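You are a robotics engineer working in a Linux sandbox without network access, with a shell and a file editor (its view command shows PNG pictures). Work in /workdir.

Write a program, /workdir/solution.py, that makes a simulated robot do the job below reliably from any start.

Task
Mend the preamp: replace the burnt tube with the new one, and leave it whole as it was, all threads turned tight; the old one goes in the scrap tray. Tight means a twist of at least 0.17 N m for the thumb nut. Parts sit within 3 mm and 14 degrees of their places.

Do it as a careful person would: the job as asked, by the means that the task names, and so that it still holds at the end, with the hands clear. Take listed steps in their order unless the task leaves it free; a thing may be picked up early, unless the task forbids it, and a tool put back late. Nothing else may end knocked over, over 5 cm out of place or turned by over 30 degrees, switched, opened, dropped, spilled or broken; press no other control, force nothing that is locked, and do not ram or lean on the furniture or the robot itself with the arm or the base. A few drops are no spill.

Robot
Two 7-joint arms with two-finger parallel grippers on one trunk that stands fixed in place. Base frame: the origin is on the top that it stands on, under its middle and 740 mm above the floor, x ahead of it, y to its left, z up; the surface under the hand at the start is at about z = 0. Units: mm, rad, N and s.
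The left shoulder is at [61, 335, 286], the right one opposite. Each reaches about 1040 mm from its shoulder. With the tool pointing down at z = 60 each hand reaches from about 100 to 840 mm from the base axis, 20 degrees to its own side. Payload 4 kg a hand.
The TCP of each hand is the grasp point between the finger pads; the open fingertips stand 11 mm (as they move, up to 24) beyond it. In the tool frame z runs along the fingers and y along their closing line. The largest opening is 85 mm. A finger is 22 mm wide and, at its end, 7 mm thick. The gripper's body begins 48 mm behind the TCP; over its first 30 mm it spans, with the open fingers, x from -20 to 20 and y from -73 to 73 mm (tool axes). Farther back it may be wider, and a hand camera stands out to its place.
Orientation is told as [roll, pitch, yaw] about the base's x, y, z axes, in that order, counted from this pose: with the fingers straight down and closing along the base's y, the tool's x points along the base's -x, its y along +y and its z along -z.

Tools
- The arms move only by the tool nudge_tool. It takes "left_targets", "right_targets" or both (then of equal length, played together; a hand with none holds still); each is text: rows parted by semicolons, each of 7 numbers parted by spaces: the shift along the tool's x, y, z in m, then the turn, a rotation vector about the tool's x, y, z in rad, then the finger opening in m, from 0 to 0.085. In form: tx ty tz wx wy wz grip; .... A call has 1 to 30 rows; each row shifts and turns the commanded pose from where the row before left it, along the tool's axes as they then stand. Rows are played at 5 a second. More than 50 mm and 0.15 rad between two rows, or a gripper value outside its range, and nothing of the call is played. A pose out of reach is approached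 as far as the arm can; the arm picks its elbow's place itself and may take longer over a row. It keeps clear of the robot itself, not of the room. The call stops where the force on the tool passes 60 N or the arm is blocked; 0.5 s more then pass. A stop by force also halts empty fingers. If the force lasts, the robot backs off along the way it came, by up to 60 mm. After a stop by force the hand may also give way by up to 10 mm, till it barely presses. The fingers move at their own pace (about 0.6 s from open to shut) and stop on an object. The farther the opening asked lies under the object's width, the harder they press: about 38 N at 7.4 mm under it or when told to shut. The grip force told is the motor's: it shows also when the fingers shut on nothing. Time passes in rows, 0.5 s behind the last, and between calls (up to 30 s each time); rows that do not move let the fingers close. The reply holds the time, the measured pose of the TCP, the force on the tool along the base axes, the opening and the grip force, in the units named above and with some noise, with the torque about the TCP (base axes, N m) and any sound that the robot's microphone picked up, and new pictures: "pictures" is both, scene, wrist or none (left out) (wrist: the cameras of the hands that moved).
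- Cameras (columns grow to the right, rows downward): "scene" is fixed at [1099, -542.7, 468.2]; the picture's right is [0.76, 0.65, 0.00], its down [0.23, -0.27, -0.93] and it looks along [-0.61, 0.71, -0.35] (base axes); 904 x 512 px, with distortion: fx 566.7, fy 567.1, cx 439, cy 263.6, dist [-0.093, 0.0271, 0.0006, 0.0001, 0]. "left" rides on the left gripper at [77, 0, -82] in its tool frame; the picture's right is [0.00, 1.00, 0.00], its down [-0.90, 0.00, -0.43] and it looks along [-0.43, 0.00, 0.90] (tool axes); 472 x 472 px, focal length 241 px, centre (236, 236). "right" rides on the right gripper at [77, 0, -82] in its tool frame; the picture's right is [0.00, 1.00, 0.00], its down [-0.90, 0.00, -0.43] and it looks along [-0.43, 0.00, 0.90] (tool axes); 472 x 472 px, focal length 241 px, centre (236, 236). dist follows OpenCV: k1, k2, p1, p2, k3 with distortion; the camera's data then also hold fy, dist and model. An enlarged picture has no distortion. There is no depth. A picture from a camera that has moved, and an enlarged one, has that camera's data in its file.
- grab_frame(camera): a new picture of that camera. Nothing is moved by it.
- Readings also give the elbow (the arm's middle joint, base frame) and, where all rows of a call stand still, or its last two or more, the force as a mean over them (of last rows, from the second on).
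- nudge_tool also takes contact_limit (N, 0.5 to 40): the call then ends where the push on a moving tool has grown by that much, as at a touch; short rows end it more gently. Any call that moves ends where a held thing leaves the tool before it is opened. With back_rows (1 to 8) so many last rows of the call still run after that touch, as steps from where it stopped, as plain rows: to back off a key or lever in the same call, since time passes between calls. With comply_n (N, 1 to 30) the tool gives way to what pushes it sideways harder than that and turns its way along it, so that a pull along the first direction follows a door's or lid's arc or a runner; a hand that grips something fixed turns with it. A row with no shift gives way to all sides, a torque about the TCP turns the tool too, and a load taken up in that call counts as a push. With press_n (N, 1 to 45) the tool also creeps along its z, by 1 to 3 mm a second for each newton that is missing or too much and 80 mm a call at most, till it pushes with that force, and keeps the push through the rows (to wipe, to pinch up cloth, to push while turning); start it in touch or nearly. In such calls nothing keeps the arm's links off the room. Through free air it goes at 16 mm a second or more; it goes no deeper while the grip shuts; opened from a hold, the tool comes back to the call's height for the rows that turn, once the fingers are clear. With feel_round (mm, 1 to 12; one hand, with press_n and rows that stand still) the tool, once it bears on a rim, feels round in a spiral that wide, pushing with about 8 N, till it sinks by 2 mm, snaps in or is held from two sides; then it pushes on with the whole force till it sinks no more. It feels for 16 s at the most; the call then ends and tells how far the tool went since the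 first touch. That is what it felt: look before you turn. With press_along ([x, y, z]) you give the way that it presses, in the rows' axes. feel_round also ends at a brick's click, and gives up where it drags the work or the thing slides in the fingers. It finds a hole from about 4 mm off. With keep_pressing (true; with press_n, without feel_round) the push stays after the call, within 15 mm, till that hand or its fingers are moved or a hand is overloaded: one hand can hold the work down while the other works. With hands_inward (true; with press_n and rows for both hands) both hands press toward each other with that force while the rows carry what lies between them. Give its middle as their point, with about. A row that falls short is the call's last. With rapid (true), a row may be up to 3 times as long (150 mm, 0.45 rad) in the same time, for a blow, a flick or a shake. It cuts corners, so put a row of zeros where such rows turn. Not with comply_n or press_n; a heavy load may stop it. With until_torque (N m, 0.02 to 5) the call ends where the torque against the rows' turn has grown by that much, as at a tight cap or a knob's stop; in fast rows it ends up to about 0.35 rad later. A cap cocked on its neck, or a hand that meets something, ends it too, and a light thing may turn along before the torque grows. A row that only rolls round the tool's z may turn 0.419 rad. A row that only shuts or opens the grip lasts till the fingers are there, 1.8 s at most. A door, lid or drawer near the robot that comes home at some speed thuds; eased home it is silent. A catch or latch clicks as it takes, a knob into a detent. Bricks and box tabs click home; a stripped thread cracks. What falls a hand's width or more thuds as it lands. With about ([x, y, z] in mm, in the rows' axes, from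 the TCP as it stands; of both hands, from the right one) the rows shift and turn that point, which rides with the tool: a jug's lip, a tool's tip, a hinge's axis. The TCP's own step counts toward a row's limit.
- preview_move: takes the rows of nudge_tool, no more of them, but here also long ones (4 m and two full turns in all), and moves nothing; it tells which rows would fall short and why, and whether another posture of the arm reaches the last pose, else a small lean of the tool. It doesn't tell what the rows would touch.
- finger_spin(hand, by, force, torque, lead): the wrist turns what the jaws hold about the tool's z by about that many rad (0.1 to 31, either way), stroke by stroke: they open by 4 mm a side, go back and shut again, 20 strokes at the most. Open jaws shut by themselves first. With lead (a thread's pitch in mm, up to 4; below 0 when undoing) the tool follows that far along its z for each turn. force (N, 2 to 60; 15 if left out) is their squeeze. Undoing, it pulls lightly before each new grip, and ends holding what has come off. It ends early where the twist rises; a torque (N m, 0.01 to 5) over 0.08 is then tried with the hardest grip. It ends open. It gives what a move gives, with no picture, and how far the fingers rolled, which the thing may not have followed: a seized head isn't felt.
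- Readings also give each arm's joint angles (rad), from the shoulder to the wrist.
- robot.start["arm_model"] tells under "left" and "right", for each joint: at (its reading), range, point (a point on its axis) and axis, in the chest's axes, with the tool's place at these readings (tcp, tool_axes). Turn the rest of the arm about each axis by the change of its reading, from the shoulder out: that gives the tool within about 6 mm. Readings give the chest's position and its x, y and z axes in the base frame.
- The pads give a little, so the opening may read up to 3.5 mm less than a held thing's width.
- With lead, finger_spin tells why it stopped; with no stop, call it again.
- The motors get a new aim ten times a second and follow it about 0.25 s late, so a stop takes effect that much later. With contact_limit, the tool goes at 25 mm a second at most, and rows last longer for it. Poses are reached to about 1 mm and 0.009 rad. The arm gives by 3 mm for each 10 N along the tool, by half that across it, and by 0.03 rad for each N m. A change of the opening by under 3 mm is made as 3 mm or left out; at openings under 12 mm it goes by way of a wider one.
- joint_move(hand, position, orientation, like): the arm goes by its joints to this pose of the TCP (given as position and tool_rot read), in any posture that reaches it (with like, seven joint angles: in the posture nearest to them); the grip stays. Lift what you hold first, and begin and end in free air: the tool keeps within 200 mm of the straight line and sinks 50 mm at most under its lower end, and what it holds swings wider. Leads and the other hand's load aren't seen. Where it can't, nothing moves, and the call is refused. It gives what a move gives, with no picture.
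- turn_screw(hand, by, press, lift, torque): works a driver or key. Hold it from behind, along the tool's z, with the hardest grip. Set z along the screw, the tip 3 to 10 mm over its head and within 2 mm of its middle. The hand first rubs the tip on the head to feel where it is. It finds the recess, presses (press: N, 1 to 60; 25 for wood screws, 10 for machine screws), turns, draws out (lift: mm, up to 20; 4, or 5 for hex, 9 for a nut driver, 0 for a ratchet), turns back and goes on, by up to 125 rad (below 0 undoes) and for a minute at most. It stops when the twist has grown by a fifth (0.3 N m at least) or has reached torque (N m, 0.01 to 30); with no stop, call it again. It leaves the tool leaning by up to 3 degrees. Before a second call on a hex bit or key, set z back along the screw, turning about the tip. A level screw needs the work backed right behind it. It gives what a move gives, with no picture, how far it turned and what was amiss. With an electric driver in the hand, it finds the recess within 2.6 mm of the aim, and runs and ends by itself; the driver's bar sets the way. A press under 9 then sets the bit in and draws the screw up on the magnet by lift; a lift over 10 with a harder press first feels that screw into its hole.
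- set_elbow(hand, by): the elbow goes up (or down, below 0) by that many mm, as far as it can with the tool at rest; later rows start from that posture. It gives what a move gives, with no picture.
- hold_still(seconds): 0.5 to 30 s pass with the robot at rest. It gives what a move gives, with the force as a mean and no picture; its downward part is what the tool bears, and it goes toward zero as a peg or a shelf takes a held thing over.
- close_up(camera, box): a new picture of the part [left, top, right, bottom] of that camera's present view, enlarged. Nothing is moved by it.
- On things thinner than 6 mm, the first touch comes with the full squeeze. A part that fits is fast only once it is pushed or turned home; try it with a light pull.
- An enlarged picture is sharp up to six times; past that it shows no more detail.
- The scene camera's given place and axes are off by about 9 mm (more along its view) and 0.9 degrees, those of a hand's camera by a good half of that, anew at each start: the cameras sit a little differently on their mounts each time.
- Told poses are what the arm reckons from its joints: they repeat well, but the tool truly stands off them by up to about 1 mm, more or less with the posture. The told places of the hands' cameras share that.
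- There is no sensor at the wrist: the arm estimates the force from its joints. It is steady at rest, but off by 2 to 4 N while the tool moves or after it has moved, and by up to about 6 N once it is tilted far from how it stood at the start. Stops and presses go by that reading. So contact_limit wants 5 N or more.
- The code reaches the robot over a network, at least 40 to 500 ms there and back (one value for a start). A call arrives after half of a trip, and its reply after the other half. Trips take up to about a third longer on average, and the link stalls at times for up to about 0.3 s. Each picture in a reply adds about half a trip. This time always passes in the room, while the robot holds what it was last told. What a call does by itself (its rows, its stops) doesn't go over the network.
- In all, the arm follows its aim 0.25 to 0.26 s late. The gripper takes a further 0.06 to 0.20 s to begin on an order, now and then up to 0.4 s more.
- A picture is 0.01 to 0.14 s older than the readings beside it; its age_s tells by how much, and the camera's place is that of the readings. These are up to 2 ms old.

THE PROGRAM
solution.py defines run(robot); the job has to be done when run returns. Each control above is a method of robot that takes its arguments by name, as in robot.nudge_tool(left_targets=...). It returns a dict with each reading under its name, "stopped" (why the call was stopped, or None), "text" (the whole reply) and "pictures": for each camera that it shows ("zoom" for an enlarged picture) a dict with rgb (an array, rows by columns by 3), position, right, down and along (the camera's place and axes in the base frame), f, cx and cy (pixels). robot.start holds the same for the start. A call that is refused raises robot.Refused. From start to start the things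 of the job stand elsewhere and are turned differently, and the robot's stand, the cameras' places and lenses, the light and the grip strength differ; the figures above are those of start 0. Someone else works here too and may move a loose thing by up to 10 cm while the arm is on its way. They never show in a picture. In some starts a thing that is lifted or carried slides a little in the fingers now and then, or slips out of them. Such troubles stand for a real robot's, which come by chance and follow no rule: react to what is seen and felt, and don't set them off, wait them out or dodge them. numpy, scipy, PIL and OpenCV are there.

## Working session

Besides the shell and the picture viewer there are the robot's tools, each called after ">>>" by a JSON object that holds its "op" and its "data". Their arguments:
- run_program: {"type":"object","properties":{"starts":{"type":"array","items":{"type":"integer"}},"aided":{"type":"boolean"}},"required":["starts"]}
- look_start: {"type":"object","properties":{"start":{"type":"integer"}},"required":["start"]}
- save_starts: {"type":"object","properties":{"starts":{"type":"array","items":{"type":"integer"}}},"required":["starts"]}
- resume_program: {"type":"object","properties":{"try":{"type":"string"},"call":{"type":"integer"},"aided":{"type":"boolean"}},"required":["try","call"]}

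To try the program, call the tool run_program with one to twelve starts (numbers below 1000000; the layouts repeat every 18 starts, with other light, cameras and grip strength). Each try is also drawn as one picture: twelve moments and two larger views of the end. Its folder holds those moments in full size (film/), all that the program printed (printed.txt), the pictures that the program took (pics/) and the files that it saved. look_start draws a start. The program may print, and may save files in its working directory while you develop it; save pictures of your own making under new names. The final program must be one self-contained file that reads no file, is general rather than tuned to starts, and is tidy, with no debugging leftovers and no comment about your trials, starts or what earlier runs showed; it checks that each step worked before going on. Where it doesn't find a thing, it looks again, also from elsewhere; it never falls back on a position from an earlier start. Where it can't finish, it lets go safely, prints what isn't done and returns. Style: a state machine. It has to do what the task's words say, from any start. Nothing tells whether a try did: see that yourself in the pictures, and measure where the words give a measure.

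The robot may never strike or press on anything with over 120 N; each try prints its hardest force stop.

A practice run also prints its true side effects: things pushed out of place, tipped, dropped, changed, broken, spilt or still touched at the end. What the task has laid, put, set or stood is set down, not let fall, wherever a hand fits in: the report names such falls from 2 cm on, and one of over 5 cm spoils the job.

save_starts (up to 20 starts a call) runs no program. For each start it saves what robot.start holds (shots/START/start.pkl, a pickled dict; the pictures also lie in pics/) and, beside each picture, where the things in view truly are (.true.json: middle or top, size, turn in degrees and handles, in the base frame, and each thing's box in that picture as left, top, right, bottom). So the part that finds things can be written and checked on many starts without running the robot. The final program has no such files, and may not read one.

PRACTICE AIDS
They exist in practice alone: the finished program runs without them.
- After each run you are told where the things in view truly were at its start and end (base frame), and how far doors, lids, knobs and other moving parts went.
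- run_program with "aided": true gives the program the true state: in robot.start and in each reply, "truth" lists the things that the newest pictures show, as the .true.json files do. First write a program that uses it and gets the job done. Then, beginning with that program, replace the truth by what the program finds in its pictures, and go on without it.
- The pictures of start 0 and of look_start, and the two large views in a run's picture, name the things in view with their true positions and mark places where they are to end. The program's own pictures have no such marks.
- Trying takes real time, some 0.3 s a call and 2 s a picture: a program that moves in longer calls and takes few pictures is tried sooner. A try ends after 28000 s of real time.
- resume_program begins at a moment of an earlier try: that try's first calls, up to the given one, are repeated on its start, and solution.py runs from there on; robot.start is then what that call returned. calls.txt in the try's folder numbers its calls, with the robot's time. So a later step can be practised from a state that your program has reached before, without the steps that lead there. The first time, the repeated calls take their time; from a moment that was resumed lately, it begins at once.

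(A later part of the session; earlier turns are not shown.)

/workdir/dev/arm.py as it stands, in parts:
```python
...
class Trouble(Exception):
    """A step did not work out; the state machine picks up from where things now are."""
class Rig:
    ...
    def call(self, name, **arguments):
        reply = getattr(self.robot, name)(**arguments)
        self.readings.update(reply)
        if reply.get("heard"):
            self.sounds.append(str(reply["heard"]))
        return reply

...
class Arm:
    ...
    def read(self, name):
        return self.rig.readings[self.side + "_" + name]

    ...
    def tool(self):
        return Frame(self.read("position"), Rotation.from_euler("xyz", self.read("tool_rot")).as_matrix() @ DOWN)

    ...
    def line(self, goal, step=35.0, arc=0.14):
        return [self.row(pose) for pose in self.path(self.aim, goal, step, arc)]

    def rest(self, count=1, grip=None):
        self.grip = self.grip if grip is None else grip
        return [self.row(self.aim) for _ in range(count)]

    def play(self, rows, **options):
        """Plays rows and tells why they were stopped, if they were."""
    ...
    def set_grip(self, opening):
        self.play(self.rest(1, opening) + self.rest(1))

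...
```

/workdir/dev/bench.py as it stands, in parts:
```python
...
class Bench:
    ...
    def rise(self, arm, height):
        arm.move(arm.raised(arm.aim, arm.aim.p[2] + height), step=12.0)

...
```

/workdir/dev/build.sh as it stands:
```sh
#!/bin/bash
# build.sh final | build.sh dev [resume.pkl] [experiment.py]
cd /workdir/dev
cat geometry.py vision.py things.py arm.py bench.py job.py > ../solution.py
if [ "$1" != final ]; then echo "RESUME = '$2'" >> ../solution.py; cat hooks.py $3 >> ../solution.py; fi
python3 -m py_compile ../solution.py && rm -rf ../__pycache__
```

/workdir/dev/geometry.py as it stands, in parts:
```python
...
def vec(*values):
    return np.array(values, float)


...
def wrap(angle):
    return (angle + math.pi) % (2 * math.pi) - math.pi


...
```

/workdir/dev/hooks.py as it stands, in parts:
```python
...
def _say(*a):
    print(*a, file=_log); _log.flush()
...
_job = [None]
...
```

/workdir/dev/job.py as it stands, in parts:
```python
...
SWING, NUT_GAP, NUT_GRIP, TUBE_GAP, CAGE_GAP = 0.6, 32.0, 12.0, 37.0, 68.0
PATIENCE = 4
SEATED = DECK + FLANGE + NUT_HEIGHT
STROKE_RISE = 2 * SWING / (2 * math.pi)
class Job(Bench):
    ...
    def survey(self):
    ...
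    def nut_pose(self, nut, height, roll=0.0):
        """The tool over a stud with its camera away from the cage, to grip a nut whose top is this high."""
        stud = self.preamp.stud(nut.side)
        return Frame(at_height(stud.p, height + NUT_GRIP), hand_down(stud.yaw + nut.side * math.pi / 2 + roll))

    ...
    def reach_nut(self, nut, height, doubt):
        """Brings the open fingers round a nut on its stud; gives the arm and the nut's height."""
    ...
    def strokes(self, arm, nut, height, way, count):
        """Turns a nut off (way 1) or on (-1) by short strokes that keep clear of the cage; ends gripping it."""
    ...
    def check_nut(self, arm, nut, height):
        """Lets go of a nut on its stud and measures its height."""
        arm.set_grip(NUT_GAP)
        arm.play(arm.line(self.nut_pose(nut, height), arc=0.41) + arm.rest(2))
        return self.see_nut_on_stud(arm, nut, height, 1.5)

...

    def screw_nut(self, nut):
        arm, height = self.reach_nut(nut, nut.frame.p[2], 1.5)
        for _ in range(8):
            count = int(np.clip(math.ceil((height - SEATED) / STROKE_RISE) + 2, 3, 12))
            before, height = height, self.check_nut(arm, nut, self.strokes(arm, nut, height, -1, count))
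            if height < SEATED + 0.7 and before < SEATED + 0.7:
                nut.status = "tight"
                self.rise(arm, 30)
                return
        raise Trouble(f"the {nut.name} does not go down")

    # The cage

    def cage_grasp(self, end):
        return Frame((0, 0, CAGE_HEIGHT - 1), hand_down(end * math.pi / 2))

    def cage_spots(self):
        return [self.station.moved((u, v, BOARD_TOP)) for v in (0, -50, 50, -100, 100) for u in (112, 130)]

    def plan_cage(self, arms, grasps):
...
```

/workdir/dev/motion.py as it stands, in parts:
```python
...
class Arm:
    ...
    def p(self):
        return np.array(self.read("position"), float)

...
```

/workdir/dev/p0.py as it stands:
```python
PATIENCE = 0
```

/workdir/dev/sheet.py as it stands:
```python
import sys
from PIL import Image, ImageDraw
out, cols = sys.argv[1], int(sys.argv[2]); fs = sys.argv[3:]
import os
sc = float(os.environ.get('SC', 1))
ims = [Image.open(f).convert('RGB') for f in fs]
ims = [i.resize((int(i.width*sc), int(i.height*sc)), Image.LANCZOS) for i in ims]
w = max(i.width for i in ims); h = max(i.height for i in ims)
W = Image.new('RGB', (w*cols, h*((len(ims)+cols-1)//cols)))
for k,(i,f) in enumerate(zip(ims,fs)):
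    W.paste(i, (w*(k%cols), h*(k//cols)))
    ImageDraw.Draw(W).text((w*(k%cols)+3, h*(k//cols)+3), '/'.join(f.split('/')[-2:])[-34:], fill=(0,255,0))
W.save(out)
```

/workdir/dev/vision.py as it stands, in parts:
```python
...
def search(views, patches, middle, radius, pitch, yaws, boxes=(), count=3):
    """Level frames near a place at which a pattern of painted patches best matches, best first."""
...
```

```bash
cd /workdir/runs/022_*; cat trace.txt; grep -E "^c(7[0-9]|8[0-6]) " ../021_start0/trace.txt | cut -c1-200; SC=0.6 python3 ../../dev/sheet.py /tmp/a.png 2 f001* film/$(ls film | tail -1)
```

```text
c242 t594.0 nudge_tool left 18 {} p [369.2 439.7 341.9] yaw 0.00 tilt 0.00 off [-0.8 -0.3  1.9] 0.003 F [-0.2 -1.6 -0.1] Mz -0.08 o 68.5 g 0.0 j [-0.2   0.04  0.15  1.71 -0.01  1.39  0.35] | 
c243 t595.0 nudge_tool right 2 {} p [ 369.7 -438.2  342.2] yaw -0.00 tilt 0.01 off [-0.3  1.8  2.2] 0.008 F [-1.6  0.6  2.6] Mz -0.04 o 34.9 g 0.0 j [-0.21  0.04  0.13  1.7   0.    1.4   0.34] | 
c244 t599.1 nudge_tool right 17 {} p [588.7 -99.6 114.2] yaw -1.58 tilt 0.01 off [-0.9  0.9 -0.6] 0.010 F [-4.5 -0.6  1.7] Mz -0.12 o 40.0 g 0.1 j [ 0.52  0.81  0.21  1.27 -0.17  1.08 -1.86] | 
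c246 t600.7 nudge_tool right 2 {} p [588.5 -99.7 114. ] yaw -1.58 tilt 0.01 off [-0.7  0.8 -0.8] 0.009 F [-4.4 -0.6  1.8] Mz -0.11 o 32.1 g 0.1 j [ 0.52  0.81  0.21  1.27 -0.17  1.08 -1.86] | 
c247 t601.6 nudge_tool right 2 {} p [ 589.2 -100.5  114. ] yaw -1.58 tilt 0.01 off [-0.8  0.8 -0.8] 0.009 F [-3.3 -0.5  2.3] Mz -0.08 o 32.1 g 0.0 j [ 0.52  0.81  0.21  1.27 -0.17  1.08 -1.86] | 
c248 t603.6 nudge_tool right 7 {'contact_limit': 9.0} p [ 588.9 -100.6   89.3] yaw -1.58 tilt 0.01 off [-1.1  0.7 -0.7] 0.011 F [-3.5  0.1  2.2] Mz 0.02 o 32.1 g 0.0 j [ 0.52  0.84  0.21  1.3  -0.18  1.03 -1.85] | 
c249 t604.7 nudge_tool right 2 {} p [ 588.9 -100.6   89.6] yaw -1.58 tilt 0.01 off [-1.1  0.7 -0.4] 0.011 F [-3.7  0.1  2.6] Mz 0.02 o 24.8 g 37.8 j [ 0.52  0.84  0.21  1.3  -0.18  1.03 -1.85] | 
c250 t606.5 nudge_tool right 2 {} p [589.8 -99.9 102.3] yaw -1.58 tilt 0.01 off [-0.2  1.4  2.3] 0.009 F [-4.6 -1.4  0.5] Mz -0.04 o 12.7 g 0.0 j [ 0.52  0.83  0.21  1.28 -0.18  1.06 -1.86] | 
c70 t213.6 nudge_tool right 4 {} p [554.5 -84.3  98.4] yaw -1.58 tilt 0.01 off [-0.4 -0.3 -0.9] 0.007 F [-0.7  0.1  3. ] Mz 0.04 o 32.3 g 0.0 j [ 0.67  0.79  0.38  1.42 -0.32  0.99 -1.8 ] | 
c72 t214.9 nudge_tool right 2 {} p [554.4 -84.5  97.3] yaw -1.58 tilt 0.01 off [-0.4 -0.4 -1.3] 0.007 F [-1.9 -0.2  2.3] Mz -0.01 o 32.3 g 0.1 j [ 0.67  0.79  0.38  1.42 -0.32  0.98 -1.8 ] | 
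c73 t215.8 nudge_tool right 2 {} p [554.4 -84.4  97.4] yaw -1.58 tilt 0.01 off [-0.8 -0.6 -1.2] 0.007 F [-1.9 -0.4  2.3] Mz -0.01 o 32.3 g 0.1 j [ 0.67  0.79  0.38  1.42 -0.32  0.98 -1.8 ] | 
c74 t216.8 nudge_tool right 2 {} p [554.9 -84.1  97.4] yaw -1.58 tilt 0.01 off [-0.7 -0.5 -1.2] 0.007 F [-2.6  0.   0.9] Mz 0.00 o 32.3 g 0.0 j [ 0.67  0.79  0.38  1.42 -0.32  0.99 -1.8 ] | 
c75 t218.1 nudge_tool right 2 {} p [554.9 -84.   97.5] yaw -1.58 tilt 0.01 off [-0.7 -0.4 -1.1] 0.007 F [-2.7  0.2  1.7] Mz -0.01 o 24.8 g 37.2 j [ 0.67  0.79  0.38  1.42 -0.32  0.99 -1.8 ] | 
c76 t219.5 nudge_tool right 3 {} p [554.9 -84.  100.8] yaw -1.58 tilt 0.01 off [-0.7 -0.4 -1.3] 0.007 F [-2.5 -0.5 -0.6] Mz -0.12 o 24.8 g 37.5 j [ 0.67  0.78  0.38  1.42 -0.31  0.99 -1.8 ] | 
c77 t220.8 nudge_tool right 4 {'contact_limit': 9.0} p [554.5 -84.1 113.1] yaw -1.58 tilt 0.01 off [-1.1 -0.5 -1. ] 0.007 F [-4.   1.2  0.4] Mz -0.19 o 24.8 g 37.5 j [ 0.68  0.77  0.39  1.41 -0.31  1.
c78 t222.5 nudge_tool right 5 {} p [ 589.4 -100.9  107. ] yaw -1.58 tilt 0.01 off [-0.2 -0.4 -1. ] 0.007 F [-2.6 -0.6  1.4] Mz 0.10 o 24.8 g 38.4 j [ 0.61  0.83  0.38  1.31 -0.31  1.06 -1.76] | 
c79 t223.4 nudge_tool right 2 {} p [ 589.3 -100.8  107.2] yaw -1.58 tilt 0.01 off [-0.3 -0.3 -0.8] 0.007 F [-2.7 -0.4  1.7] Mz 0.10 o 24.8 g 37.5 j [ 0.61  0.82  0.38  1.31 -0.31  1.06 -1.76] | 
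c80 t224.4 nudge_tool right 2 {} p [ 589.3 -100.9  107.1] yaw -1.58 tilt 0.01 off [-0.6 -0.6 -0.9] 0.007 F [-2.6 -0.3  1.6] Mz 0.11 o 24.8 g 38.6 j [ 0.61  0.82  0.38  1.31 -0.31  1.06 -1.76] | 
c81 t225.3 nudge_tool right 2 {} p [ 590.1 -100.   107. ] yaw -1.58 tilt 0.01 off [-0.1  0.  -1. ] 0.007 F [-2.9 -0.6  0. ] Mz 0.02 o 24.8 g 37.5 j [ 0.61  0.83  0.38  1.3  -0.31  1.06 -1.77] | 
c82 t226.3 nudge_tool right 2 {} p [ 589.2 -100.9  106.8] yaw -1.58 tilt 0.01 off [-0.5 -0.3 -1.2] 0.007 F [-3.3  0.   0.5] Mz 0.03 o 24.8 g 37.8 j [ 0.61  0.83  0.38  1.31 -0.31  1.06 -1.76] | 
c83 t227.3 nudge_tool right 2 {} p [ 589.2 -100.9  106.7] yaw -1.58 tilt 0.01 off [-0.9 -0.6 -1.3] 0.007 F [-3.2  0.2  0.5] Mz 0.03 o 24.8 g 37.7 j [ 0.61  0.83  0.38  1.31 -0.31  1.06 -1.76] | 
c84 t231.2 nudge_tool right 16 {'contact_limit': 7.0} p [ 589.5 -100.4   88.7] yaw -1.58 tilt 0.01 off [-0.6 -0.1  3.7] 0.007 F [-2.8 -0.5  2.4] Mz 0.14 o 24.8 g 37.5 j [ 0.6   0.85  0.37  1.32 -0.32 
c85 t232.4 nudge_tool right 2 {} p [ 589.4 -100.3   89. ] yaw -1.58 tilt 0.01 off [-0.1  0.1  0.3] 0.003 F [-2.4 -0.4  2.4] Mz 0.05 o 32.1 g 0.0 j [ 0.6   0.85  0.37  1.32 -0.32  1.03 -1.76] | 
c86 t233.9 nudge_tool right 4 {} p [ 589.7 -100.3  119. ] yaw -1.58 tilt 0.01 off [0.2 0.1 0.3] 0.000 F [-3.4  0.2  1.5] Mz -0.12 o 31.6 g 0.1 j [ 0.61  0.81  0.38  1.29 -0.31  1.09 -1.77] | 
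```

View /tmp/a.png

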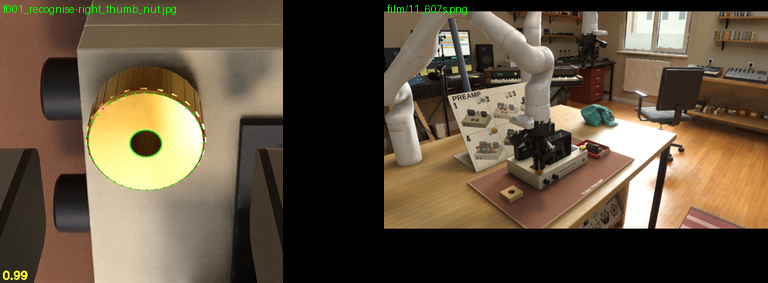

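```bash
cd /workdir/dev; echo "PATIENCE = 2" > p0.py; ./build.sh dev /workdir/runs/021_start0/s0241.pkl p0.py
```

```text
(no output)
```

>>> {"op": "resume_program", "data": {"try": "021_start0", "call": 241}}

```text
start 0: the program ran to its end; ended at 893 s after 108 calls; force stops 0; side effects: none; picture: runs/023_start0/film.png
truly, at the start (base frame, mm): tube cage middle [555.0, 10.0, 106.0], turned 90.0 degrees; tube middle [555.0, -15.0, 96.0], turned 90.0 degrees; tube middle [584.0, -240.0, 24.0], turned -90.0 degrees; thumb nut middle [555.0, -84.0, 73.0], turned 90.0 degrees; thumb nut middle [555.0, 104.0, 73.0], turned 90.0 degrees; burnt tube middle [555.0, 35.0, 96.0], turned 90.0 degrees; scrap tray top [560.0, 225.0, 13.0], turned 90.0 degrees; tube preamp middle [527.0, 10.0, 61.0], turned 90.0 degrees; preamp leaflet middle [250.0, 20.0, 133.0], turned 90.0 degrees; brown work board middle [560.0, 20.0, 13.0], turned 90.0 degrees
truly, at the end (base frame, mm): tube cage middle [555.0, 11.0, 106.0], turned 89.0 degrees; tube middle [555.0, -15.0, 96.0], turned 90.0 degrees; tube middle [555.0, 35.0, 96.0], turned 88.0 degrees; thumb nut middle [555.0, -84.0, 74.0], turned 73.0 degrees; thumb nut middle [556.0, 104.0, 74.0], turned 120.0 degrees; burnt tube middle [565.0, 226.0, 28.0], turned -92.0 degrees; scrap tray top [560.0, 225.0, 13.0], turned 90.0 degrees; teal band shirt middle [351.0, 581.0, 35.0], its own corners (two of the hem, then the upper outer ends) [[291.0, 557.0, 1.0], [342.0, 604.0, 1.0], [457.0, 570.0, 1.0], [376.0, 542.0, 1.0]], the middle of its top edge [367.0, 560.0, 77.0], 17% lying open; scrap tray middle [560.0, 225.0, 20.0], turned 90.0 degrees
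```

```bash
cd /workdir/runs/023_*; cat log.txt
```

```text
c241 t590 take_nut right thumb nut
   fit001 v001 recognise:right_thumb_nut 0.99 [0.85 0.16]
c253 t609 start_nut right
   fit002 v002 see_preamp:preamp 0.82 [ 0.55  0.22 -0.34]
   fit003 v003 see_load:right_thumb_nut 1.00 [-0.1  -0.28  0.12  0.22]
   fit004 v003 start_nut:stud 0.85 [-0.1  -0.12]
   c263 right [555.1 -84.9  98.7] [-1.3  1.5  1.9] 24.8  stopped in row 9 (right hand): touch
c264 t620 screw_nut right thumb nut
   fit005 v004 see_preamp:preamp 0.82 [-0.6   0.07  0.24]
   fit006 v005 see_nut_on_stud 0.88 [-0.04  0.13  0.04 -0.06  0.54 85.95]
   fit007 v005 see_nut_on_stud:right_thumb_nut 1.00 [ 0.58 -0.9 ]
   fit008 v006 see_nut_on_stud 0.77 [ 0.06  0.3  -0.02  0.05  0.3  83.56]
   fit009 v006 see_nut_on_stud:right_thumb_nut 0.92 [ 0.21 -0.65]
   fit010 v007 see_nut_on_stud 0.78 [-0.15 -0.29  0.09 -0.36  0.44 81.39]
   fit011 v007 see_nut_on_stud:right_thumb_nut 0.89 [ 1.53 -1.07]
   fit012 v008 see_nut_on_stud 0.73 [ 0.01  0.51 -0.16 -0.5   0.23 80.3 ]
   fit013 v008 see_nut_on_stud:right_thumb_nut 0.84 [ 0.91 -0.94]
c294 t739 take_nut left thumb nut
   fit014 v009 recognise:left_thumb_nut 0.87 [ 0.48 -0.31]
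c306 t758 start_nut left
   fit015 v010 see_preamp:preamp 0.84 [-0.05 -1.49  0.18]
   fit016 v011 see_load:left_thumb_nut 0.53 [-0.18  0.18  0.1   0.57]
   fit017 v011 start_nut:stud 0.65 [-0.11  0.24]
   c316 left [555.1 102.5  98.7] [-0.4 -1.7  0.8] 24.8  stopped in row 8 (left hand): touch
c317 t769 screw_nut left thumb nut
   fit018 v012 see_preamp:preamp 0.78 [ 0.22 -0.53 -0.03]
   fit019 v013 see_nut_on_stud 0.78 [ 0.09  0.4   0.45  0.18  0.76 86.88]
   fit020 v013 see_nut_on_stud:left_thumb_nut 0.85 [-0.36 -0.66]
   fit021 v014 see_nut_on_stud 0.80 [-0.25 -0.47 -0.44  0.1  -0.01 83.63]
   fit022 v014 see_nut_on_stud:left_thumb_nut 0.85 [0.97 0.91]
   fit023 v015 see_nut_on_stud 0.81 [ 0.19  0.2  -0.15 -0.05 -0.09 81.51]
   fit024 v015 see_nut_on_stud:left_thumb_nut 0.87 [0.7  0.45]
   fit025 v016 see_nut_on_stud 0.77 [-0.22  0.34  0.89  0.15  0.62 81.26]
   fit026 v016 see_nut_on_stud:left_thumb_nut 0.92 [-0.61 -0.17]
c347 t888 withdraw
c349 t893 None
end c349 t893 [('cage', 'fitted'), ('new tube', 'plugged'), ('good tube', 'plugged'), ('burnt tube', 'scrapped'), ('right thumb nut', 'tight'), ('left thumb nut', 'tight')]
```

```bash
cd /workdir/dev; python3 -c "
import json,glob
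for f in glob.glob('/workdir/shots/0/pics/*scene*.true.json'): print(open(f).read()[:900])"; cat > e20.py <<'E'
def nut_truth(job, arm, nut):
    r = job.rig.call('grab_frame', camera=arm.side)
    T = [t for t in r.get('truth', []) if 'nut' in t['name']]
    t = min(T, key=lambda t: np.linalg.norm(vec(*t['centre']) - nut.frame.p)) if T else None
    return t and (t['centre'], t['yaw'])
def experiment(job):
    for nut in job.nuts[::-1]:
        arm, h = job.reach_nut(nut, SEATED, 1.0)
        _say('h', h, nut_truth(job, arm, nut))
        h = SEATED
        def spin(by, **k):
            arm.play(arm.line(job.nut_pose(nut, h, 0.35), arc=0.41) + arm.rest(2))
            y0 = arm.tool.yaw; t0 = job.rig.readings['time_s']
            r = job.rig.call('finger_spin', hand=arm.side, by=by, **k)
            arm.aim = arm.tool
            _say('spin', by, k, 'dyaw %.2f' % wrap(arm.tool.yaw - y0), 'dt %.1f' % (r['time_s'] - t0), arm.tool.p, arm.opening, {a: b for a, b in r.items() if not a.startswith(('left_', 'right_', 'chest')) and a not in ('text', 'pictures', 'truth', 'time_s')}, nut_truth(job, arm, nut))
            return r
        r = spin(0.7, force=30, torque=0.22, lead=1); _say(r['text'])
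        spin(0.7, force=30, torque=0.22, lead=1)
        spin(0.7, force=30, torque=0.22, lead=1)
        job.strokes(arm, nut, h, 1, 2); arm.set_grip(NUT_GAP); _say('loosened', nut_truth(job, arm, nut))
        for k in range(6): spin(0.7, force=30, torque=0.22, lead=1)
        job.rise(arm, 30)
E
./build.sh dev /workdir/runs/023_start0/s0347.pkl e20.py
```

```text
{"time_s": 0.0, "things": [{"name": "tube cage", "centre": [555.0, 10.0, 106.0], "size": [216.0, 50.0, 86.0], "yaw": 90.0, "tilt": 0, "foot_top_z": [63.0, 149.0], "box": [343, 278, 456, 375]}, {"name": "tube", "centre": [555.0, -15.0, 96.0], "size": [31.0, 31.0, 83.0], "yaw": 90.0, "tilt": 0, "foot_top_z": [54.0, 138.0], "box": [384, 302, 402, 353]}, {"name": "tube", "centre": [584.0, -240.0, 24.0], "size": [31.0, 31.0, 83.0], "yaw": -90.0, "tilt": 92, "foot_top_z": [2.0, 47.0], "box": [254, 428, 305, 478]}, {"name": "thumb nut", "centre": [555.0, -84.0, 73.0], "size": [25.0, 25.0, 15.0], "yaw": 90.0, "tilt": 0, "foot_top_z": [66.0, 81.0], "box": [347, 352, 367, 369]}, {"name": "thumb nut", "centre": [555.0, 104.0, 73.0], "size": [25.0, 25.0, 15.0], "yaw": 90.0, "tilt": 0, "foot_top_z": [66.0, 81.0], "box": [440, 311, 451, 325]}, {"name": "burnt tube", "centre": [555.0, 35.0, 96.0], "siz
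```

>>> {"op": "resume_program", "data": {"try": "023_start0", "call": 347, "aided": true}}

```text
start 0: the program ran to its end; ended at 1085 s after 82 calls; force stops 0; side effects: none; picture: runs/024_start0/film.png
truly, at the start (base frame, mm): tube cage middle [555.0, 10.0, 106.0], turned 90.0 degrees; tube middle [555.0, -15.0, 96.0], turned 90.0 degrees; tube middle [584.0, -240.0, 24.0], turned -90.0 degrees; thumb nut middle [555.0, -84.0, 73.0], turned 90.0 degrees; thumb nut middle [555.0, 104.0, 73.0], turned 90.0 degrees; burnt tube middle [555.0, 35.0, 96.0], turned 90.0 degrees; scrap tray top [560.0, 225.0, 13.0], turned 90.0 degrees; tube preamp middle [527.0, 10.0, 61.0], turned 90.0 degrees; preamp leaflet middle [250.0, 20.0, 133.0], turned 90.0 degrees; brown work board middle [560.0, 20.0, 13.0], turned 90.0 degrees
truly, at the end (base frame, mm): tube cage middle [556.0, 10.0, 106.0], turned 89.0 degrees; tube middle [555.0, -16.0, 96.0], turned 90.0 degrees; tube middle [556.0, 34.0, 96.0], turned 88.0 degrees; thumb nut middle [555.0, -85.0, 73.0], turned -111.0 degrees; thumb nut middle [556.0, 103.0, 73.0], turned -63.0 degrees; burnt tube middle [565.0, 226.0, 28.0], turned -92.0 degrees; scrap tray top [560.0, 225.0, 13.0], turned 90.0 degrees; tube preamp middle [528.0, 9.0, 61.0], turned 90.0 degrees; brown work board middle [560.0, 20.0, 13.0], turned 90.0 degrees; preamp leaflet middle [250.0, 20.0, 133.0], turned 90.0 degrees; scrap tray middle [560.0, 225.0, 20.0], turned 90.0 degrees; teal band shirt middle [351.0, 581.0, 35.0], its own corners (two of the hem, then the upper outer ends) [[291.0, 557.0, 1.0], [342.0, 604.0, 1.0], [457.0, 570.0, 1.0], [376.0, 542.0, 1.0]], the middle of its top edge [367.0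, 560.0, 77.0], 17% lying open
```

```bash
cd /workdir/runs/024_*; cat log.txt | cut -c1-420
```

```text
   fit001 v001 see_preamp:preamp 0.84 [-0.82 -0.11 -0.74]
   fit002 v002 see_nut_on_stud 0.82 [-0.25  0.25  0.48  0.19 -0.28 81.06]
   fit003 v002 see_nut_on_stud:left_thumb_nut 0.94 [-0.52 -0.66]
h 81.06329057313317 ([556.0, 104.0, 74.0], 120.0)
spin 0.7 {'force': 30, 'torque': 0.22, 'lead': 1} dyaw -0.70 dt 6.0 [555.4 103.2  93.6] 37.7 {'stopped': None, 'fingers rolled': 0.698, 'strokes': 1} ([556.0, 104.0, 74.0], 80.0)
time_s: 904.5
left_position: [555.4, 103.2, 93.6]
left_tool_rot: [-0.002, -0.003, -1.913]
left_force: [-0.5, -1.9, 1.3]
left_mean force: [-0.52, -1.85, 1.17]
left_moment: [0.39, -0.13, -0.02]
left_opening: 37.7
left_grip_force: 0.1
left_joint angles: [0.689, 0.798, 0.469, 1.45, -0.403, 0.991, -1.347]
left_elbow: [297.9, 142.0, 578.0]
right_position: [370.2, -439.3, 341.9]
right_tool_rot: [0.002, -0.012, 3.138]
right_force: [-4.2, 2.5, 2.3]
right_mean force: [-4.2, 2.57, 2.08]
right_moment: [-0.41, -0.65, -0.03]
right_opening: 32.3
right_grip_force: 0.0
right_joint angles: [-0.398, 0.056, -0.065, 1.689, 0.009, 1.407, 0.328]
right_elbow: [79.0, -343.9, 705.9]
chest position: [-0.1, -0.1, 285.8]
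chest axes: [[1.0, 0.0, 0.0], [0.0, 1.0, 0.0], [0.0, 0.0, 1.0]]
fingers rolled: 0.698
strokes: 1
spin 0.7 {'force': 30, 'torque': 0.22, 'lead': 1} dyaw -0.71 dt 6.0 [555.3 102.9  93. ] 37.7 {'stopped': None, 'fingers rolled': 0.698, 'strokes': 1} ([556.0, 104.0, 74.0], 40.0)
spin 0.7 {'force': 30, 'torque': 0.22, 'lead': 1} dyaw -0.70 dt 6.1 [555.5 103.1  93.2] 37.7 {'stopped': None, 'fingers rolled': 0.698, 'strokes': 1} ([556.0, 104.0, 74.0], -1.0)
loosened ([556.0, 104.0, 74.0], 137.0)
spin 0.7 {'force': 30, 'torque': 0.22, 'lead': 1} dyaw -0.70 dt 6.0 [555.3 102.9  92.9] 37.7 {'stopped': None, 'fingers rolled': 0.698, 'strokes': 1} ([556.0, 104.0, 74.0], 97.0)
spin 0.7 {'force': 30, 'torque': 0.22, 'lead': 1} dyaw -0.70 dt 6.6 [555.6 103.6  92.8] 37.7 {'stopped': None, 'fingers rolled': 0.698, 'strokes': 1} ([556.0, 104.0, 74.0], 57.0)
spin 0.7 {'force': 30, 'torque': 0.22, 'lead': 1} dyaw -0.70 dt 6.1 [555.4 102.3  92.7] 37.7 {'stopped': None, 'fingers rolled': 0.698, 'strokes': 1} ([556.0, 104.0, 74.0], 16.0)
spin 0.7 {'force': 30, 'torque': 0.22, 'lead': 1} dyaw -0.70 dt 6.1 [555.8 103.2  93.1] 37.7 {'stopped': None, 'fingers rolled': 0.698, 'strokes': 1} ([556.0, 104.0, 74.0], -24.0)
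   c384 left [556.  103.8  93. ] [-1.1 -1.2 -0.3] 37.7  the twist at the wrist rose to the torque asked for
spin 0.7 {'force': 30, 'torque': 0.22, 'lead': 1} dyaw -0.59 dt 13.1 [556.  103.8  93. ] 37.7 {'stopped': 'the twist at the wrist rose to the torque asked for', 'fingers rolled': 0.436, 'strokes': 2} ([556.0, 104.0, 73.0], -55.0)
   c387 left [555.7 103.   92.8] [-1.4 -1.2  0.2] 37.7  the twist at the wrist rose to the torque asked for
spin 0.7 {'force': 30, 'torque': 0.22, 'lead': 1} dyaw -0.14 dt 12.0 [555.7 103.   92.8] 37.7 {'stopped': 'the twist at the wrist rose to the torque asked for', 'fingers rolled': 0.017, 'strokes': 2} ([556.0, 104.0, 73.0], -63.0)
   fit004 v003 see_preamp:preamp 0.75 [-0.76  1.33 -0.66]
   fit005 v004 see_nut_on_stud 0.85 [-0.01 -0.42 -0.42 -0.77  0.77 80.72]
   fit006 v004 see_nut_on_stud:right_thumb_nut 0.99 [ 0.59 -0.41]
h 80.7220333802886 ([555.0, -84.0, 74.0], 73.0)
spin 0.7 {'force': 30, 'torque': 0.22, 'lead': 1} dyaw -0.70 dt 6.0 [555.  -84.3  92. ] 37.7 {'stopped': None, 'fingers rolled': 0.698, 'strokes': 1} ([555.0, -84.0, 74.0], 33.0)
time_s: 1008.9
left_position: [369.0, 440.2, 339.8]
left_tool_rot: [-0.004, -0.002, -3.138]
left_force: [-1.0, -1.0, -0.2]
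left_mean force: [-0.93, -0.97, -0.15]
left_moment: [0.22, -0.22, 0.28]
left_opening: 32.3
left_grip_force: 0.0
left_joint angles: [0.956, 0.075, 1.412, 1.737, -0.072, 1.395, 0.466]
left_elbow: [91.1, 305.0, 705.2]
right_position: [555.0, -84.3, 92.0]
right_tool_rot: [0.011, 0.002, 1.204]
right_force: [-4.3, 0.8, 2.2]
right_mean force: [-4.04, 0.58, 2.2]
right_moment: [-0.01, -0.62, -0.07]
right_opening: 37.7
right_grip_force: 0.0
right_joint angles: [0.52, 0.787, 0.117, 1.401, -0.11, 0.967, -2.311]
right_elbow: [322.1, -186.1, 582.1]
chest position: [-0.1, -0.1, 285.8]
chest axes: [[1.0, 0.0, 0.0], [0.0, 1.0, 0.0], [0.0, 0.0, 1.0]]
fingers rolled: 0.698
strokes: 1
spin 0.7 {'force': 30, 'torque': 0.22, 'lead': 1} dyaw -0.70 dt 6.0 [554.  -84.6  92.7] 37.7 {'stopped': None, 'fingers rolled': 0.698, 'strokes': 1} ([555.0, -84.0, 74.0], -7.0)
spin 0.7 {'force': 30, 'torque': 0.22, 'lead': 1} dyaw -0.70 dt 6.1 [554.9 -83.9  93.1] 37.7 {'stopped': None, 'fingers rolled': 0.698, 'strokes': 1} ([555.0, -84.0, 74.0], -47.0)
loosened ([555.0, -84.0, 74.0], 90.0)
spin 0.7 {'force': 30, 'torque': 0.22, 'lead': 1} dyaw -0.70 dt 6.1 [554.7 -84.5  93.9] 37.7 {'stopped': None, 'fingers rolled': 0.698, 'strokes': 1} ([555.0, -84.0, 74.0], 50.0)
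spin 0.7 {'force': 30, 'torque': 0.22, 'lead': 1} dyaw -0.70 dt 6.0 [554.2 -83.8  92.5] 37.7 {'stopped': None, 'fingers rolled': 0.698, 'strokes': 1} ([555.0, -84.0, 74.0], 10.0)
spin 0.7 {'force': 30, 'torque': 0.22, 'lead': 1} dyaw -0.70 dt 6.1 [554.3 -84.1  93. ] 37.7 {'stopped': None, 'fingers rolled': 0.698, 'strokes': 1} ([555.0, -84.0, 74.0], -30.0)
spin 0.7 {'force': 30, 'torque': 0.22, 'lead': 1} dyaw -0.70 dt 6.0 [554.7 -84.5  93.1] 37.7 {'stopped': None, 'fingers rolled': 0.698, 'strokes': 1} ([555.0, -84.0, 74.0], -70.0)
spin 0.7 {'force': 30, 'torque': 0.22, 'lead': 1} dyaw -0.70 dt 6.4 [554.7 -84.   93. ] 37.7 {'stopped': None, 'fingers rolled': 0.698, 'strokes': 1} ([555.0, -84.0, 73.0], -106.0)
   c427 right [554.7 -84.5  92.7] [-3.9  1.1  1.9] 37.7  the twist at the wrist rose to the torque asked for
spin 0.7 {'force': 30, 'torque': 0.22, 'lead': 1} dyaw -0.15 dt 12.1 [554.7 -84.5  92.7] 37.7 {'stopped': 'the twist at the wrist rose to the torque asked for', 'fingers rolled': 0.017, 'strokes': 2} ([555.0, -85.0, 73.0], -111.0)
end c429 t1085 [('cage', 'fitted'), ('new tube', 'plugged'), ('good tube', 'plugged'), ('burnt tube', 'scrapped'), ('right thumb nut', 'tight'), ('left thumb nut', 'tight')]
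```

```bash
cd /workdir/dev
cat > e21.py <<'E'
def nut_truth(job, arm, nut):
    r = job.rig.call('grab_frame', camera=arm.side)
    T = [t for t in r.get('truth', []) if 'nut' in t['name']]
    t = min(T, key=lambda t: np.linalg.norm(vec(*t['centre']) - nut.frame.p)) if T else None
    return t and t['yaw']
def experiment(job):
    _job[0] = job
    job.survey()
    for nut in job.nuts[::-1]:
        arm, h = job.reach_nut(nut, SEATED, 0.3)
        _say('NUT', arm.side, 'h', h, nut_truth(job, arm, nut))
        h = SEATED
        def spin(by, **k):
            arm.play(arm.line(job.nut_pose(nut, h, 0.35), arc=0.41) + arm.rest(2))
            y0 = arm.tool.yaw; t0 = job.rig.readings['time_s']
            r = job.rig.call('finger_spin', hand=arm.side, by=by, force=30, lead=1, **k)
            arm.aim = arm.tool
            _say('SPIN', k, 'dyaw %.2f' % wrap(arm.tool.yaw - y0), 'dt %.1f' % (r['time_s'] - t0), arm.tool.p[2], r['stopped'], r.get('fingers rolled'), r.get('strokes'), r.get('heard', ''), nut_truth(job, arm, nut))
            return r
        job.strokes(arm, nut, h, 1, 1); g = arm.read('grip_force'); arm.set_grip(NUT_GAP); _say('LOOSENED', g, nut_truth(job, arm, nut))
        for tq in (0.17, 0.17, 0.17, 0.2, 0.2, 0.24, 0.24, 0.3, 0.4): spin(0.7, torque=tq)
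        job.strokes(arm, nut, h, -1, 2); arm.set_grip(NUT_GAP); _say('CLUTCH', nut_truth(job, arm, nut))
        job.rise(arm, 30)
E
./build.sh dev "" e21.py
```

```text
(no output)
```

>>> {"op": "run_program", "data": {"starts": [0,5,12], "aided": true}}

```text
start 0: the program ran to its end; ended at 309 s after 102 calls; force stops 0; side effects: none; picture: runs/025_start0/film.png
truly, at the start (base frame, mm): tube cage middle [555.0, 10.0, 106.0], turned 90.0 degrees; tube middle [555.0, -15.0, 96.0], turned 90.0 degrees; tube middle [584.0, -240.0, 24.0], turned -90.0 degrees; thumb nut middle [555.0, -84.0, 73.0], turned 90.0 degrees; thumb nut middle [555.0, 104.0, 73.0], turned 90.0 degrees; burnt tube middle [555.0, 35.0, 96.0], turned 90.0 degrees; scrap tray top [560.0, 225.0, 13.0], turned 90.0 degrees; tube preamp middle [527.0, 10.0, 61.0], turned 90.0 degrees; preamp leaflet middle [250.0, 20.0, 133.0], turned 90.0 degrees; brown work board middle [560.0, 20.0, 13.0], turned 90.0 degrees
truly, at the end (base frame, mm): tube cage middle [557.0, 9.0, 106.0], turned 90.0 degrees; tube middle [557.0, -16.0, 96.0], turned 90.0 degrees; tube middle [584.0, -240.0, 24.0], turned -90.0 degrees; thumb nut middle [557.0, -85.0, 73.0], turned 62.0 degrees; thumb nut middle [557.0, 103.0, 73.0], turned 63.0 degrees; burnt tube middle [557.0, 34.0, 96.0], turned 90.0 degrees; scrap tray top [560.0, 225.0, 13.0], turned 90.0 degrees; tube preamp middle [529.0, 9.0, 61.0], turned 90.0 degrees; brown work board middle [560.0, 20.0, 13.0], turned 90.0 degrees; preamp leaflet middle [250.0, 20.0, 133.0], turned 90.0 degrees; scrap tray middle [560.0, 225.0, 20.0], turned 90.0 degrees; teal band shirt middle [351.0, 581.0, 35.0], its own corners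 (two of the hem, then the upper outer ends) [[291.0, 557.0, 1.0], [342.0, 604.0, 1.0], [457.0, 570.0, 1.0], [376.0, 542.0, 1.0]], the middle of its top edge [367.0, 560.0, 77.0], 17% lying open

start 5: the program ran to its end; ended at 300 s after 104 calls; force stops 0; side effects: none; picture: runs/025_start5/film.png
truly, at the start (base frame, mm): tube cage middle [456.0, 46.0, 106.0], turned 135.0 degrees; tube middle [474.0, 28.0, 96.0], turned 135.0 degrees; tube middle [731.0, -155.0, 15.0], turned 170.0 degrees; thumb nut middle [523.0, -21.0, 73.0], turned 135.0 degrees; thumb nut middle [390.0, 112.0, 73.0], turned 135.0 degrees; burnt tube middle [438.0, 64.0, 96.0], turned 135.0 degrees; scrap tray top [308.0, 202.0, 13.0], turned 135.0 degrees; preamp leaflet middle [234.0, -162.0, 133.0], turned 135.0 degrees; tube preamp middle [436.0, 26.0, 61.0], turned 135.0 degrees; scrap tray middle [308.0, 202.0, 20.0], turned 135.0 degrees
truly, at the end (base frame, mm): tube cage middle [457.0, 47.0, 106.0], turned 135.0 degrees; tube middle [475.0, 30.0, 96.0], turned 135.0 degrees; tube middle [731.0, -155.0, 15.0], turned 170.0 degrees; thumb nut middle [524.0, -19.0, 73.0], turned 108.0 degrees; thumb nut middle [391.0, 114.0, 73.0], turned 108.0 degrees; burnt tube middle [440.0, 65.0, 96.0], turned 135.0 degrees; scrap tray top [308.0, 201.0, 13.0], turned 135.0 degrees; tube preamp middle [438.0, 27.0, 61.0], turned 135.0 degrees; brown work board middle [453.0, 57.0, 13.0], turned 135.0 degrees; preamp leaflet middle [234.0, -162.0, 133.0], turned 135.0 degrees; scrap tray middle [308.0, 201.0, 20.0], turned 135.0 degrees

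start 12: the program ran to its end; ended at 351 s after 105 calls; force stops 0; side effects: none; picture: runs/025_start12/film.png
truly, at the start (base frame, mm): tube cage middle [505.0, 60.0, 106.0], turned 90.0 degrees; tube middle [505.0, 35.0, 96.0], turned 90.0 degrees; tube middle [454.0, -102.0, 24.0], turned -58.0 degrees; thumb nut middle [505.0, -34.0, 73.0], turned 90.0 degrees; thumb nut middle [505.0, 154.0, 73.0], turned 90.0 degrees; burnt tube middle [505.0, 85.0, 96.0], turned 90.0 degrees; scrap tray top [510.0, 275.0, 13.0], turned 90.0 degrees; preamp leaflet middle [200.0, 69.0, 133.0], turned 90.0 degrees; tube preamp middle [477.0, 60.0, 61.0], turned 90.0 degrees; scrap tray middle [510.0, 275.0, 20.0], turned 90.0 degrees
truly, at the end (base frame, mm): tube cage middle [506.0, 61.0, 106.0], turned 90.0 degrees; tube middle [506.0, 36.0, 96.0], turned 90.0 degrees; tube middle [454.0, -102.0, 24.0], turned -58.0 degrees; thumb nut middle [506.0, -33.0, 73.0], turned 62.0 degrees; thumb nut middle [506.0, 155.0, 73.0], turned 63.0 degrees; burnt tube middle [506.0, 86.0, 96.0], turned 90.0 degrees; scrap tray top [510.0, 275.0, 13.0], turned 90.0 degrees; tube preamp middle [478.0, 61.0, 61.0], turned 90.0 degrees; brown work board middle [510.0, 70.0, 13.0], turned 90.0 degrees; preamp leaflet middle [200.0, 69.0, 133.0], turned 90.0 degrees; scrap tray middle [510.0, 275.0, 20.0], turned 90.0 degrees
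```

```bash
cd /workdir/runs/; for d in $(ls -d 02[5-7]_*); do echo $d; grep -E "^[A-Z]|!!|calibrate|recog|Error" $d/log.txt | sed 's/the twist at the wrist rose to the torque asked for/TQ/' | cut -c1-220; done
```

```text
025_start0
   fit001 v003 calibrate 0.99 [ -0.3   -4.32 -10.05  -0.83  -0.32   0.07   4.73  -0.34  -0.06]
   fit002 v006 calibrate 0.96 [-6.32  3.66 12.02  0.   -0.16 -0.05 -0.17  0.16  0.08]
   fit003 v005 recognise:tube_holder 1.00 [ 0.77 -3.25 -7.  ]
   fit004 v004 recognise:scrap_tray 0.59 [0.64 2.02 0.13]
NUT left h 80.78511128090337 90.0
LOOSENED 37.7 158.0
SPIN {'torque': 0.17} dyaw -0.70 dt 6.1 92.9 None 0.698 1  118.0
SPIN {'torque': 0.17} dyaw -0.69 dt 6.6 93.1 None 0.698 1  80.0
SPIN {'torque': 0.17} dyaw -0.06 dt 11.8 92.9 TQ 0.035 2  75.0
SPIN {'torque': 0.2} dyaw -0.11 dt 11.6 92.9 TQ 0.017 2  73.0
SPIN {'torque': 0.2} dyaw -0.08 dt 11.8 92.9 TQ 0.017 2  75.0
SPIN {'torque': 0.24} dyaw -0.20 dt 12.2 93.1 TQ 0.017 2  68.0
SPIN {'torque': 0.24} dyaw -0.19 dt 12.3 92.2 TQ 0.017 2  68.0
SPIN {'torque': 0.3} dyaw -0.27 dt 14.7 93.2 TQ 0.524 2  65.0
SPIN {'torque': 0.4} dyaw -0.70 dt 7.9 92.7 None 0.698 1  64.0
CLUTCH 63.0
NUT right h 80.9736819415585 90.0
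LOOSENED 37.9 158.0
SPIN {'torque': 0.17} dyaw -0.70 dt 6.0 93.5 None 0.698 1  119.0
SPIN {'torque': 0.17} dyaw -0.71 dt 6.1 92.7 None 0.698 1  79.0
SPIN {'torque': 0.17} dyaw -0.06 dt 11.8 92.8 TQ 0.017 2  75.0
SPIN {'torque': 0.2} dyaw -0.08 dt 11.8 92.8 TQ 0.017 2  74.0
SPIN {'torque': 0.2} dyaw -0.10 dt 11.9 93.0 TQ 0.017 2  73.0
SPIN {'torque': 0.24} dyaw -0.14 dt 12.0 92.8 TQ 0.017 2  70.0
SPIN {'torque': 0.24} dyaw -0.13 dt 12.0 93.5 TQ 0.017 2  70.0
SPIN {'torque': 0.3} dyaw -0.20 dt 11.8 93.1 TQ 0.157 2  67.0
SPIN {'torque': 0.4} dyaw -0.35 dt 14.6 93.2 None 0.698 2  65.0
CLUTCH 62.0
025_start12
   fit001 v003 calibrate 0.98 [ 0.59  4.27 -9.99 -0.13  0.28 -0.06  4.41  0.13 -0.45]
   fit002 v006 calibrate 0.97 [-3.36  0.62 -0.86 -0.06  0.08 -0.01  0.17 -0.58  0.5 ]
   fit003 v005 recognise:tube_holder 1.00 [ 0.84 -2.75 -0.13]
   fit004 v004 recognise:scrap_tray 0.56 [0.02 1.58 0.2 ]
NUT left h 80.94333147789521 90.0
LOOSENED 37.3 159.0
SPIN {'torque': 0.17} dyaw -0.70 dt 6.5 92.7 None 0.698 1  119.0
SPIN {'torque': 0.17} dyaw -0.69 dt 6.6 92.9 None 0.698 1  80.0
SPIN {'torque': 0.17} dyaw -0.06 dt 12.1 93.5 TQ 0.017 2  75.0
SPIN {'torque': 0.2} dyaw -0.07 dt 12.2 93.5 TQ 0.017 2  75.0
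SPIN {'torque': 0.2} dyaw -0.06 dt 12.2 93.3 TQ 0.017 2  75.0
SPIN {'torque': 0.24} dyaw -0.18 dt 12.6 93.0 TQ 0.035 2  69.0
SPIN {'torque': 0.24} dyaw -0.17 dt 12.6 93.2 TQ 0.017 2  68.0
SPIN {'torque': 0.3} dyaw -0.22 dt 12.8 93.3 TQ 0.017 2  67.0
SPIN {'torque': 0.4} dyaw -0.70 dt 7.7 92.9 None 0.698 1  65.0
CLUTCH 63.0
NUT left h 81.10185948173034 90.0
LOOSENED 37.8 159.0
SPIN {'torque': 0.17} dyaw -0.69 dt 6.4 93.0 None 0.698 1  119.0
SPIN {'torque': 0.17} dyaw -0.70 dt 6.5 93.1 None 0.698 1  79.0
SPIN {'torque': 0.17} dyaw -0.04 dt 12.2 92.5 TQ 0.017 2  76.0
SPIN {'torque': 0.2} dyaw -0.01 dt 12.0 92.4 TQ 0.017 2  77.0
SPIN {'torque': 0.2} dyaw -0.09 dt 12.2 93.0 TQ 0.035 2  73.0
SPIN {'torque': 0.24} dyaw -0.13 dt 12.5 92.9 TQ 0.017 2  70.0
SPIN {'torque': 0.24} dyaw -0.16 dt 12.2 92.9 TQ 0.017 2  69.0
SPIN {'torque': 0.3} dyaw -0.26 dt 15.3 92.8 TQ 0.524 2  65.0
SPIN {'torque': 0.4} dyaw -0.69 dt 7.2 93.3 None 0.698 1  64.0
CLUTCH 62.0
025_start5
   fit001 v003 calibrate 0.98 [ 0.41 -1.49 -0.96 -0.52  0.42 -0.03 -5.48 -0.08 -2.98]
   fit002 v006 calibrate 0.88 [ 1.2   1.21  7.67 -0.23  0.23 -0.03  0.87  0.95  0.19]
   fit003 v006 recognise:tube_holder 0.88 [ 2.09 -2.53  0.34]
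   fit004 v004 recognise:scrap_tray 0.62 [ 3.95 -1.81 -0.25]
NUT right h 80.79644782192565 135.0
LOOSENED 37.8 -156.0
SPIN {'torque': 0.17} dyaw -0.70 dt 6.0 92.9 None 0.698 1  163.0
SPIN {'torque': 0.17} dyaw -0.70 dt 6.7 93.0 None 0.698 1  125.0
SPIN {'torque': 0.17} dyaw -0.11 dt 11.9 93.0 TQ 0.017 2  118.0
SPIN {'torque': 0.2} dyaw -0.10 dt 11.9 93.0 TQ 0.035 2  119.0
SPIN {'torque': 0.2} dyaw -0.18 dt 11.9 93.0 TQ 0.017 2  115.0
SPIN {'torque': 0.24} dyaw -0.20 dt 12.2 93.2 TQ 0.017 2  113.0
SPIN {'torque': 0.24} dyaw -0.26 dt 12.3 93.5 TQ 0.14 2  112.0
SPIN {'torque': 0.3} dyaw -0.27 dt 12.8 93.1 TQ 0.244 2  112.0
SPIN {'torque': 0.4} dyaw -0.70 dt 7.3 93.2 None 0.698 1  110.0
CLUTCH 108.0
NUT right h 80.91797244242792 135.0
LOOSENED 38.1 -156.0
SPIN {'torque': 0.17} dyaw -0.70 dt 6.1 92.3 None 0.698 1  164.0
SPIN {'torque': 0.17} dyaw -0.69 dt 6.0 92.9 None 0.698 1  125.0
SPIN {'torque': 0.17} dyaw -0.05 dt 11.8 93.6 TQ 0.017 2  121.0
SPIN {'torque': 0.2} dyaw -0.09 dt 11.9 92.4 TQ 0.035 2  119.0
SPIN {'torque': 0.2} dyaw -0.06 dt 11.7 93.6 TQ 0.017 2  119.0
SPIN {'torque': 0.24} dyaw -0.15 dt 12.1 92.5 TQ 0.017 2  114.0
SPIN {'torque': 0.24} dyaw -0.15 dt 12.1 92.8 TQ 0.017 2  114.0
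SPIN {'torque': 0.3} dyaw -0.65 dt 14.9 92.9 TQ 0.367 2  111.0
SPIN {'torque': 0.4} dyaw -0.70 dt 6.4 93.0 None 0.698 1  110.0
CLUTCH 108.0
```

```bash
cd /workdir/dev
python3 - <<'E'
s=open('job.py').read()
a=s.index("    def screw_nut"); b=s.index("    # The cage")
s=s[:a]+'''    def withstands_twist(self, arm, nut):
        """Whether the wrist's twist on a seated nut rises to well over what counts as tight."""
        arm.play(arm.line(self.nut_pose(nut, SEATED, 0.35), arc=0.41) + arm.rest(2))
        reply = self.rig.call("finger_spin", hand=arm.side, by=0.7, force=30, torque=PROOF_TWIST, lead=1.0)
        arm.aim = arm.tool
        return "torque asked for" in (reply["stopped"] or "")

    def screw_nut(self, nut):
        arm, height = self.reach_nut(nut, nut.frame.p[2], 1.5)
        for _ in range(10):
            count = int(np.clip(math.ceil((height - SEATED) / STROKE_RISE) + 3, 4, 12))
            height = self.check_nut(arm, nut, self.strokes(arm, nut, height, -1, count))
            if height < SEATED + 1.2 and all(self.withstands_twist(arm, nut) for _ in range(2)):
                nut.status = "tight"
                self.rise(arm, 30)
                return
        raise Trouble(f"the {nut.name} does not get tight")

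'''+s[b:]
s=s.replace("PATIENCE = 4\n","PATIENCE, PROOF_TWIST = 4, 0.24\n")
open('job.py','w').write(s)
E
./build.sh dev "" p0.py
cat > summ.py <<'E'
import sys,glob,re
for d in sorted(glob.glob('/workdir/runs/%s_*'%sys.argv[1]), key=lambda d:int(d.split('start')[-1])):
    L=open(d+'/log.txt').read().split('\n'); print('==',d.split('/')[-1]); state=''
    for l in L:
        if re.match(r'c\d',l): state=l
        m=re.match(r'\s+fit\d+ v\S+ (\S+) ([\d.]+)',l)
        low=m and float(m.group(2))<(float(sys.argv[2]) if len(sys.argv)>2 else 0.0)
        odd=re.match(r'\s+c\d',l) and not re.search(r'HEARD (snap|pop)\b.*|touch$|torque asked for',l)
        if '!!' in l or low or odd or 'Error' in l or 'line ' in l: print('  [%s]'%state[:32],l.strip()[:170])
    e=L[-2]; print('  ',e[:16], 'ALL' if e.count('tight')==2 and 'scrapped' in e and 'fitted' in e and e.count('plugged')==2 else e[16:])
E
```

```text
(no output)
```

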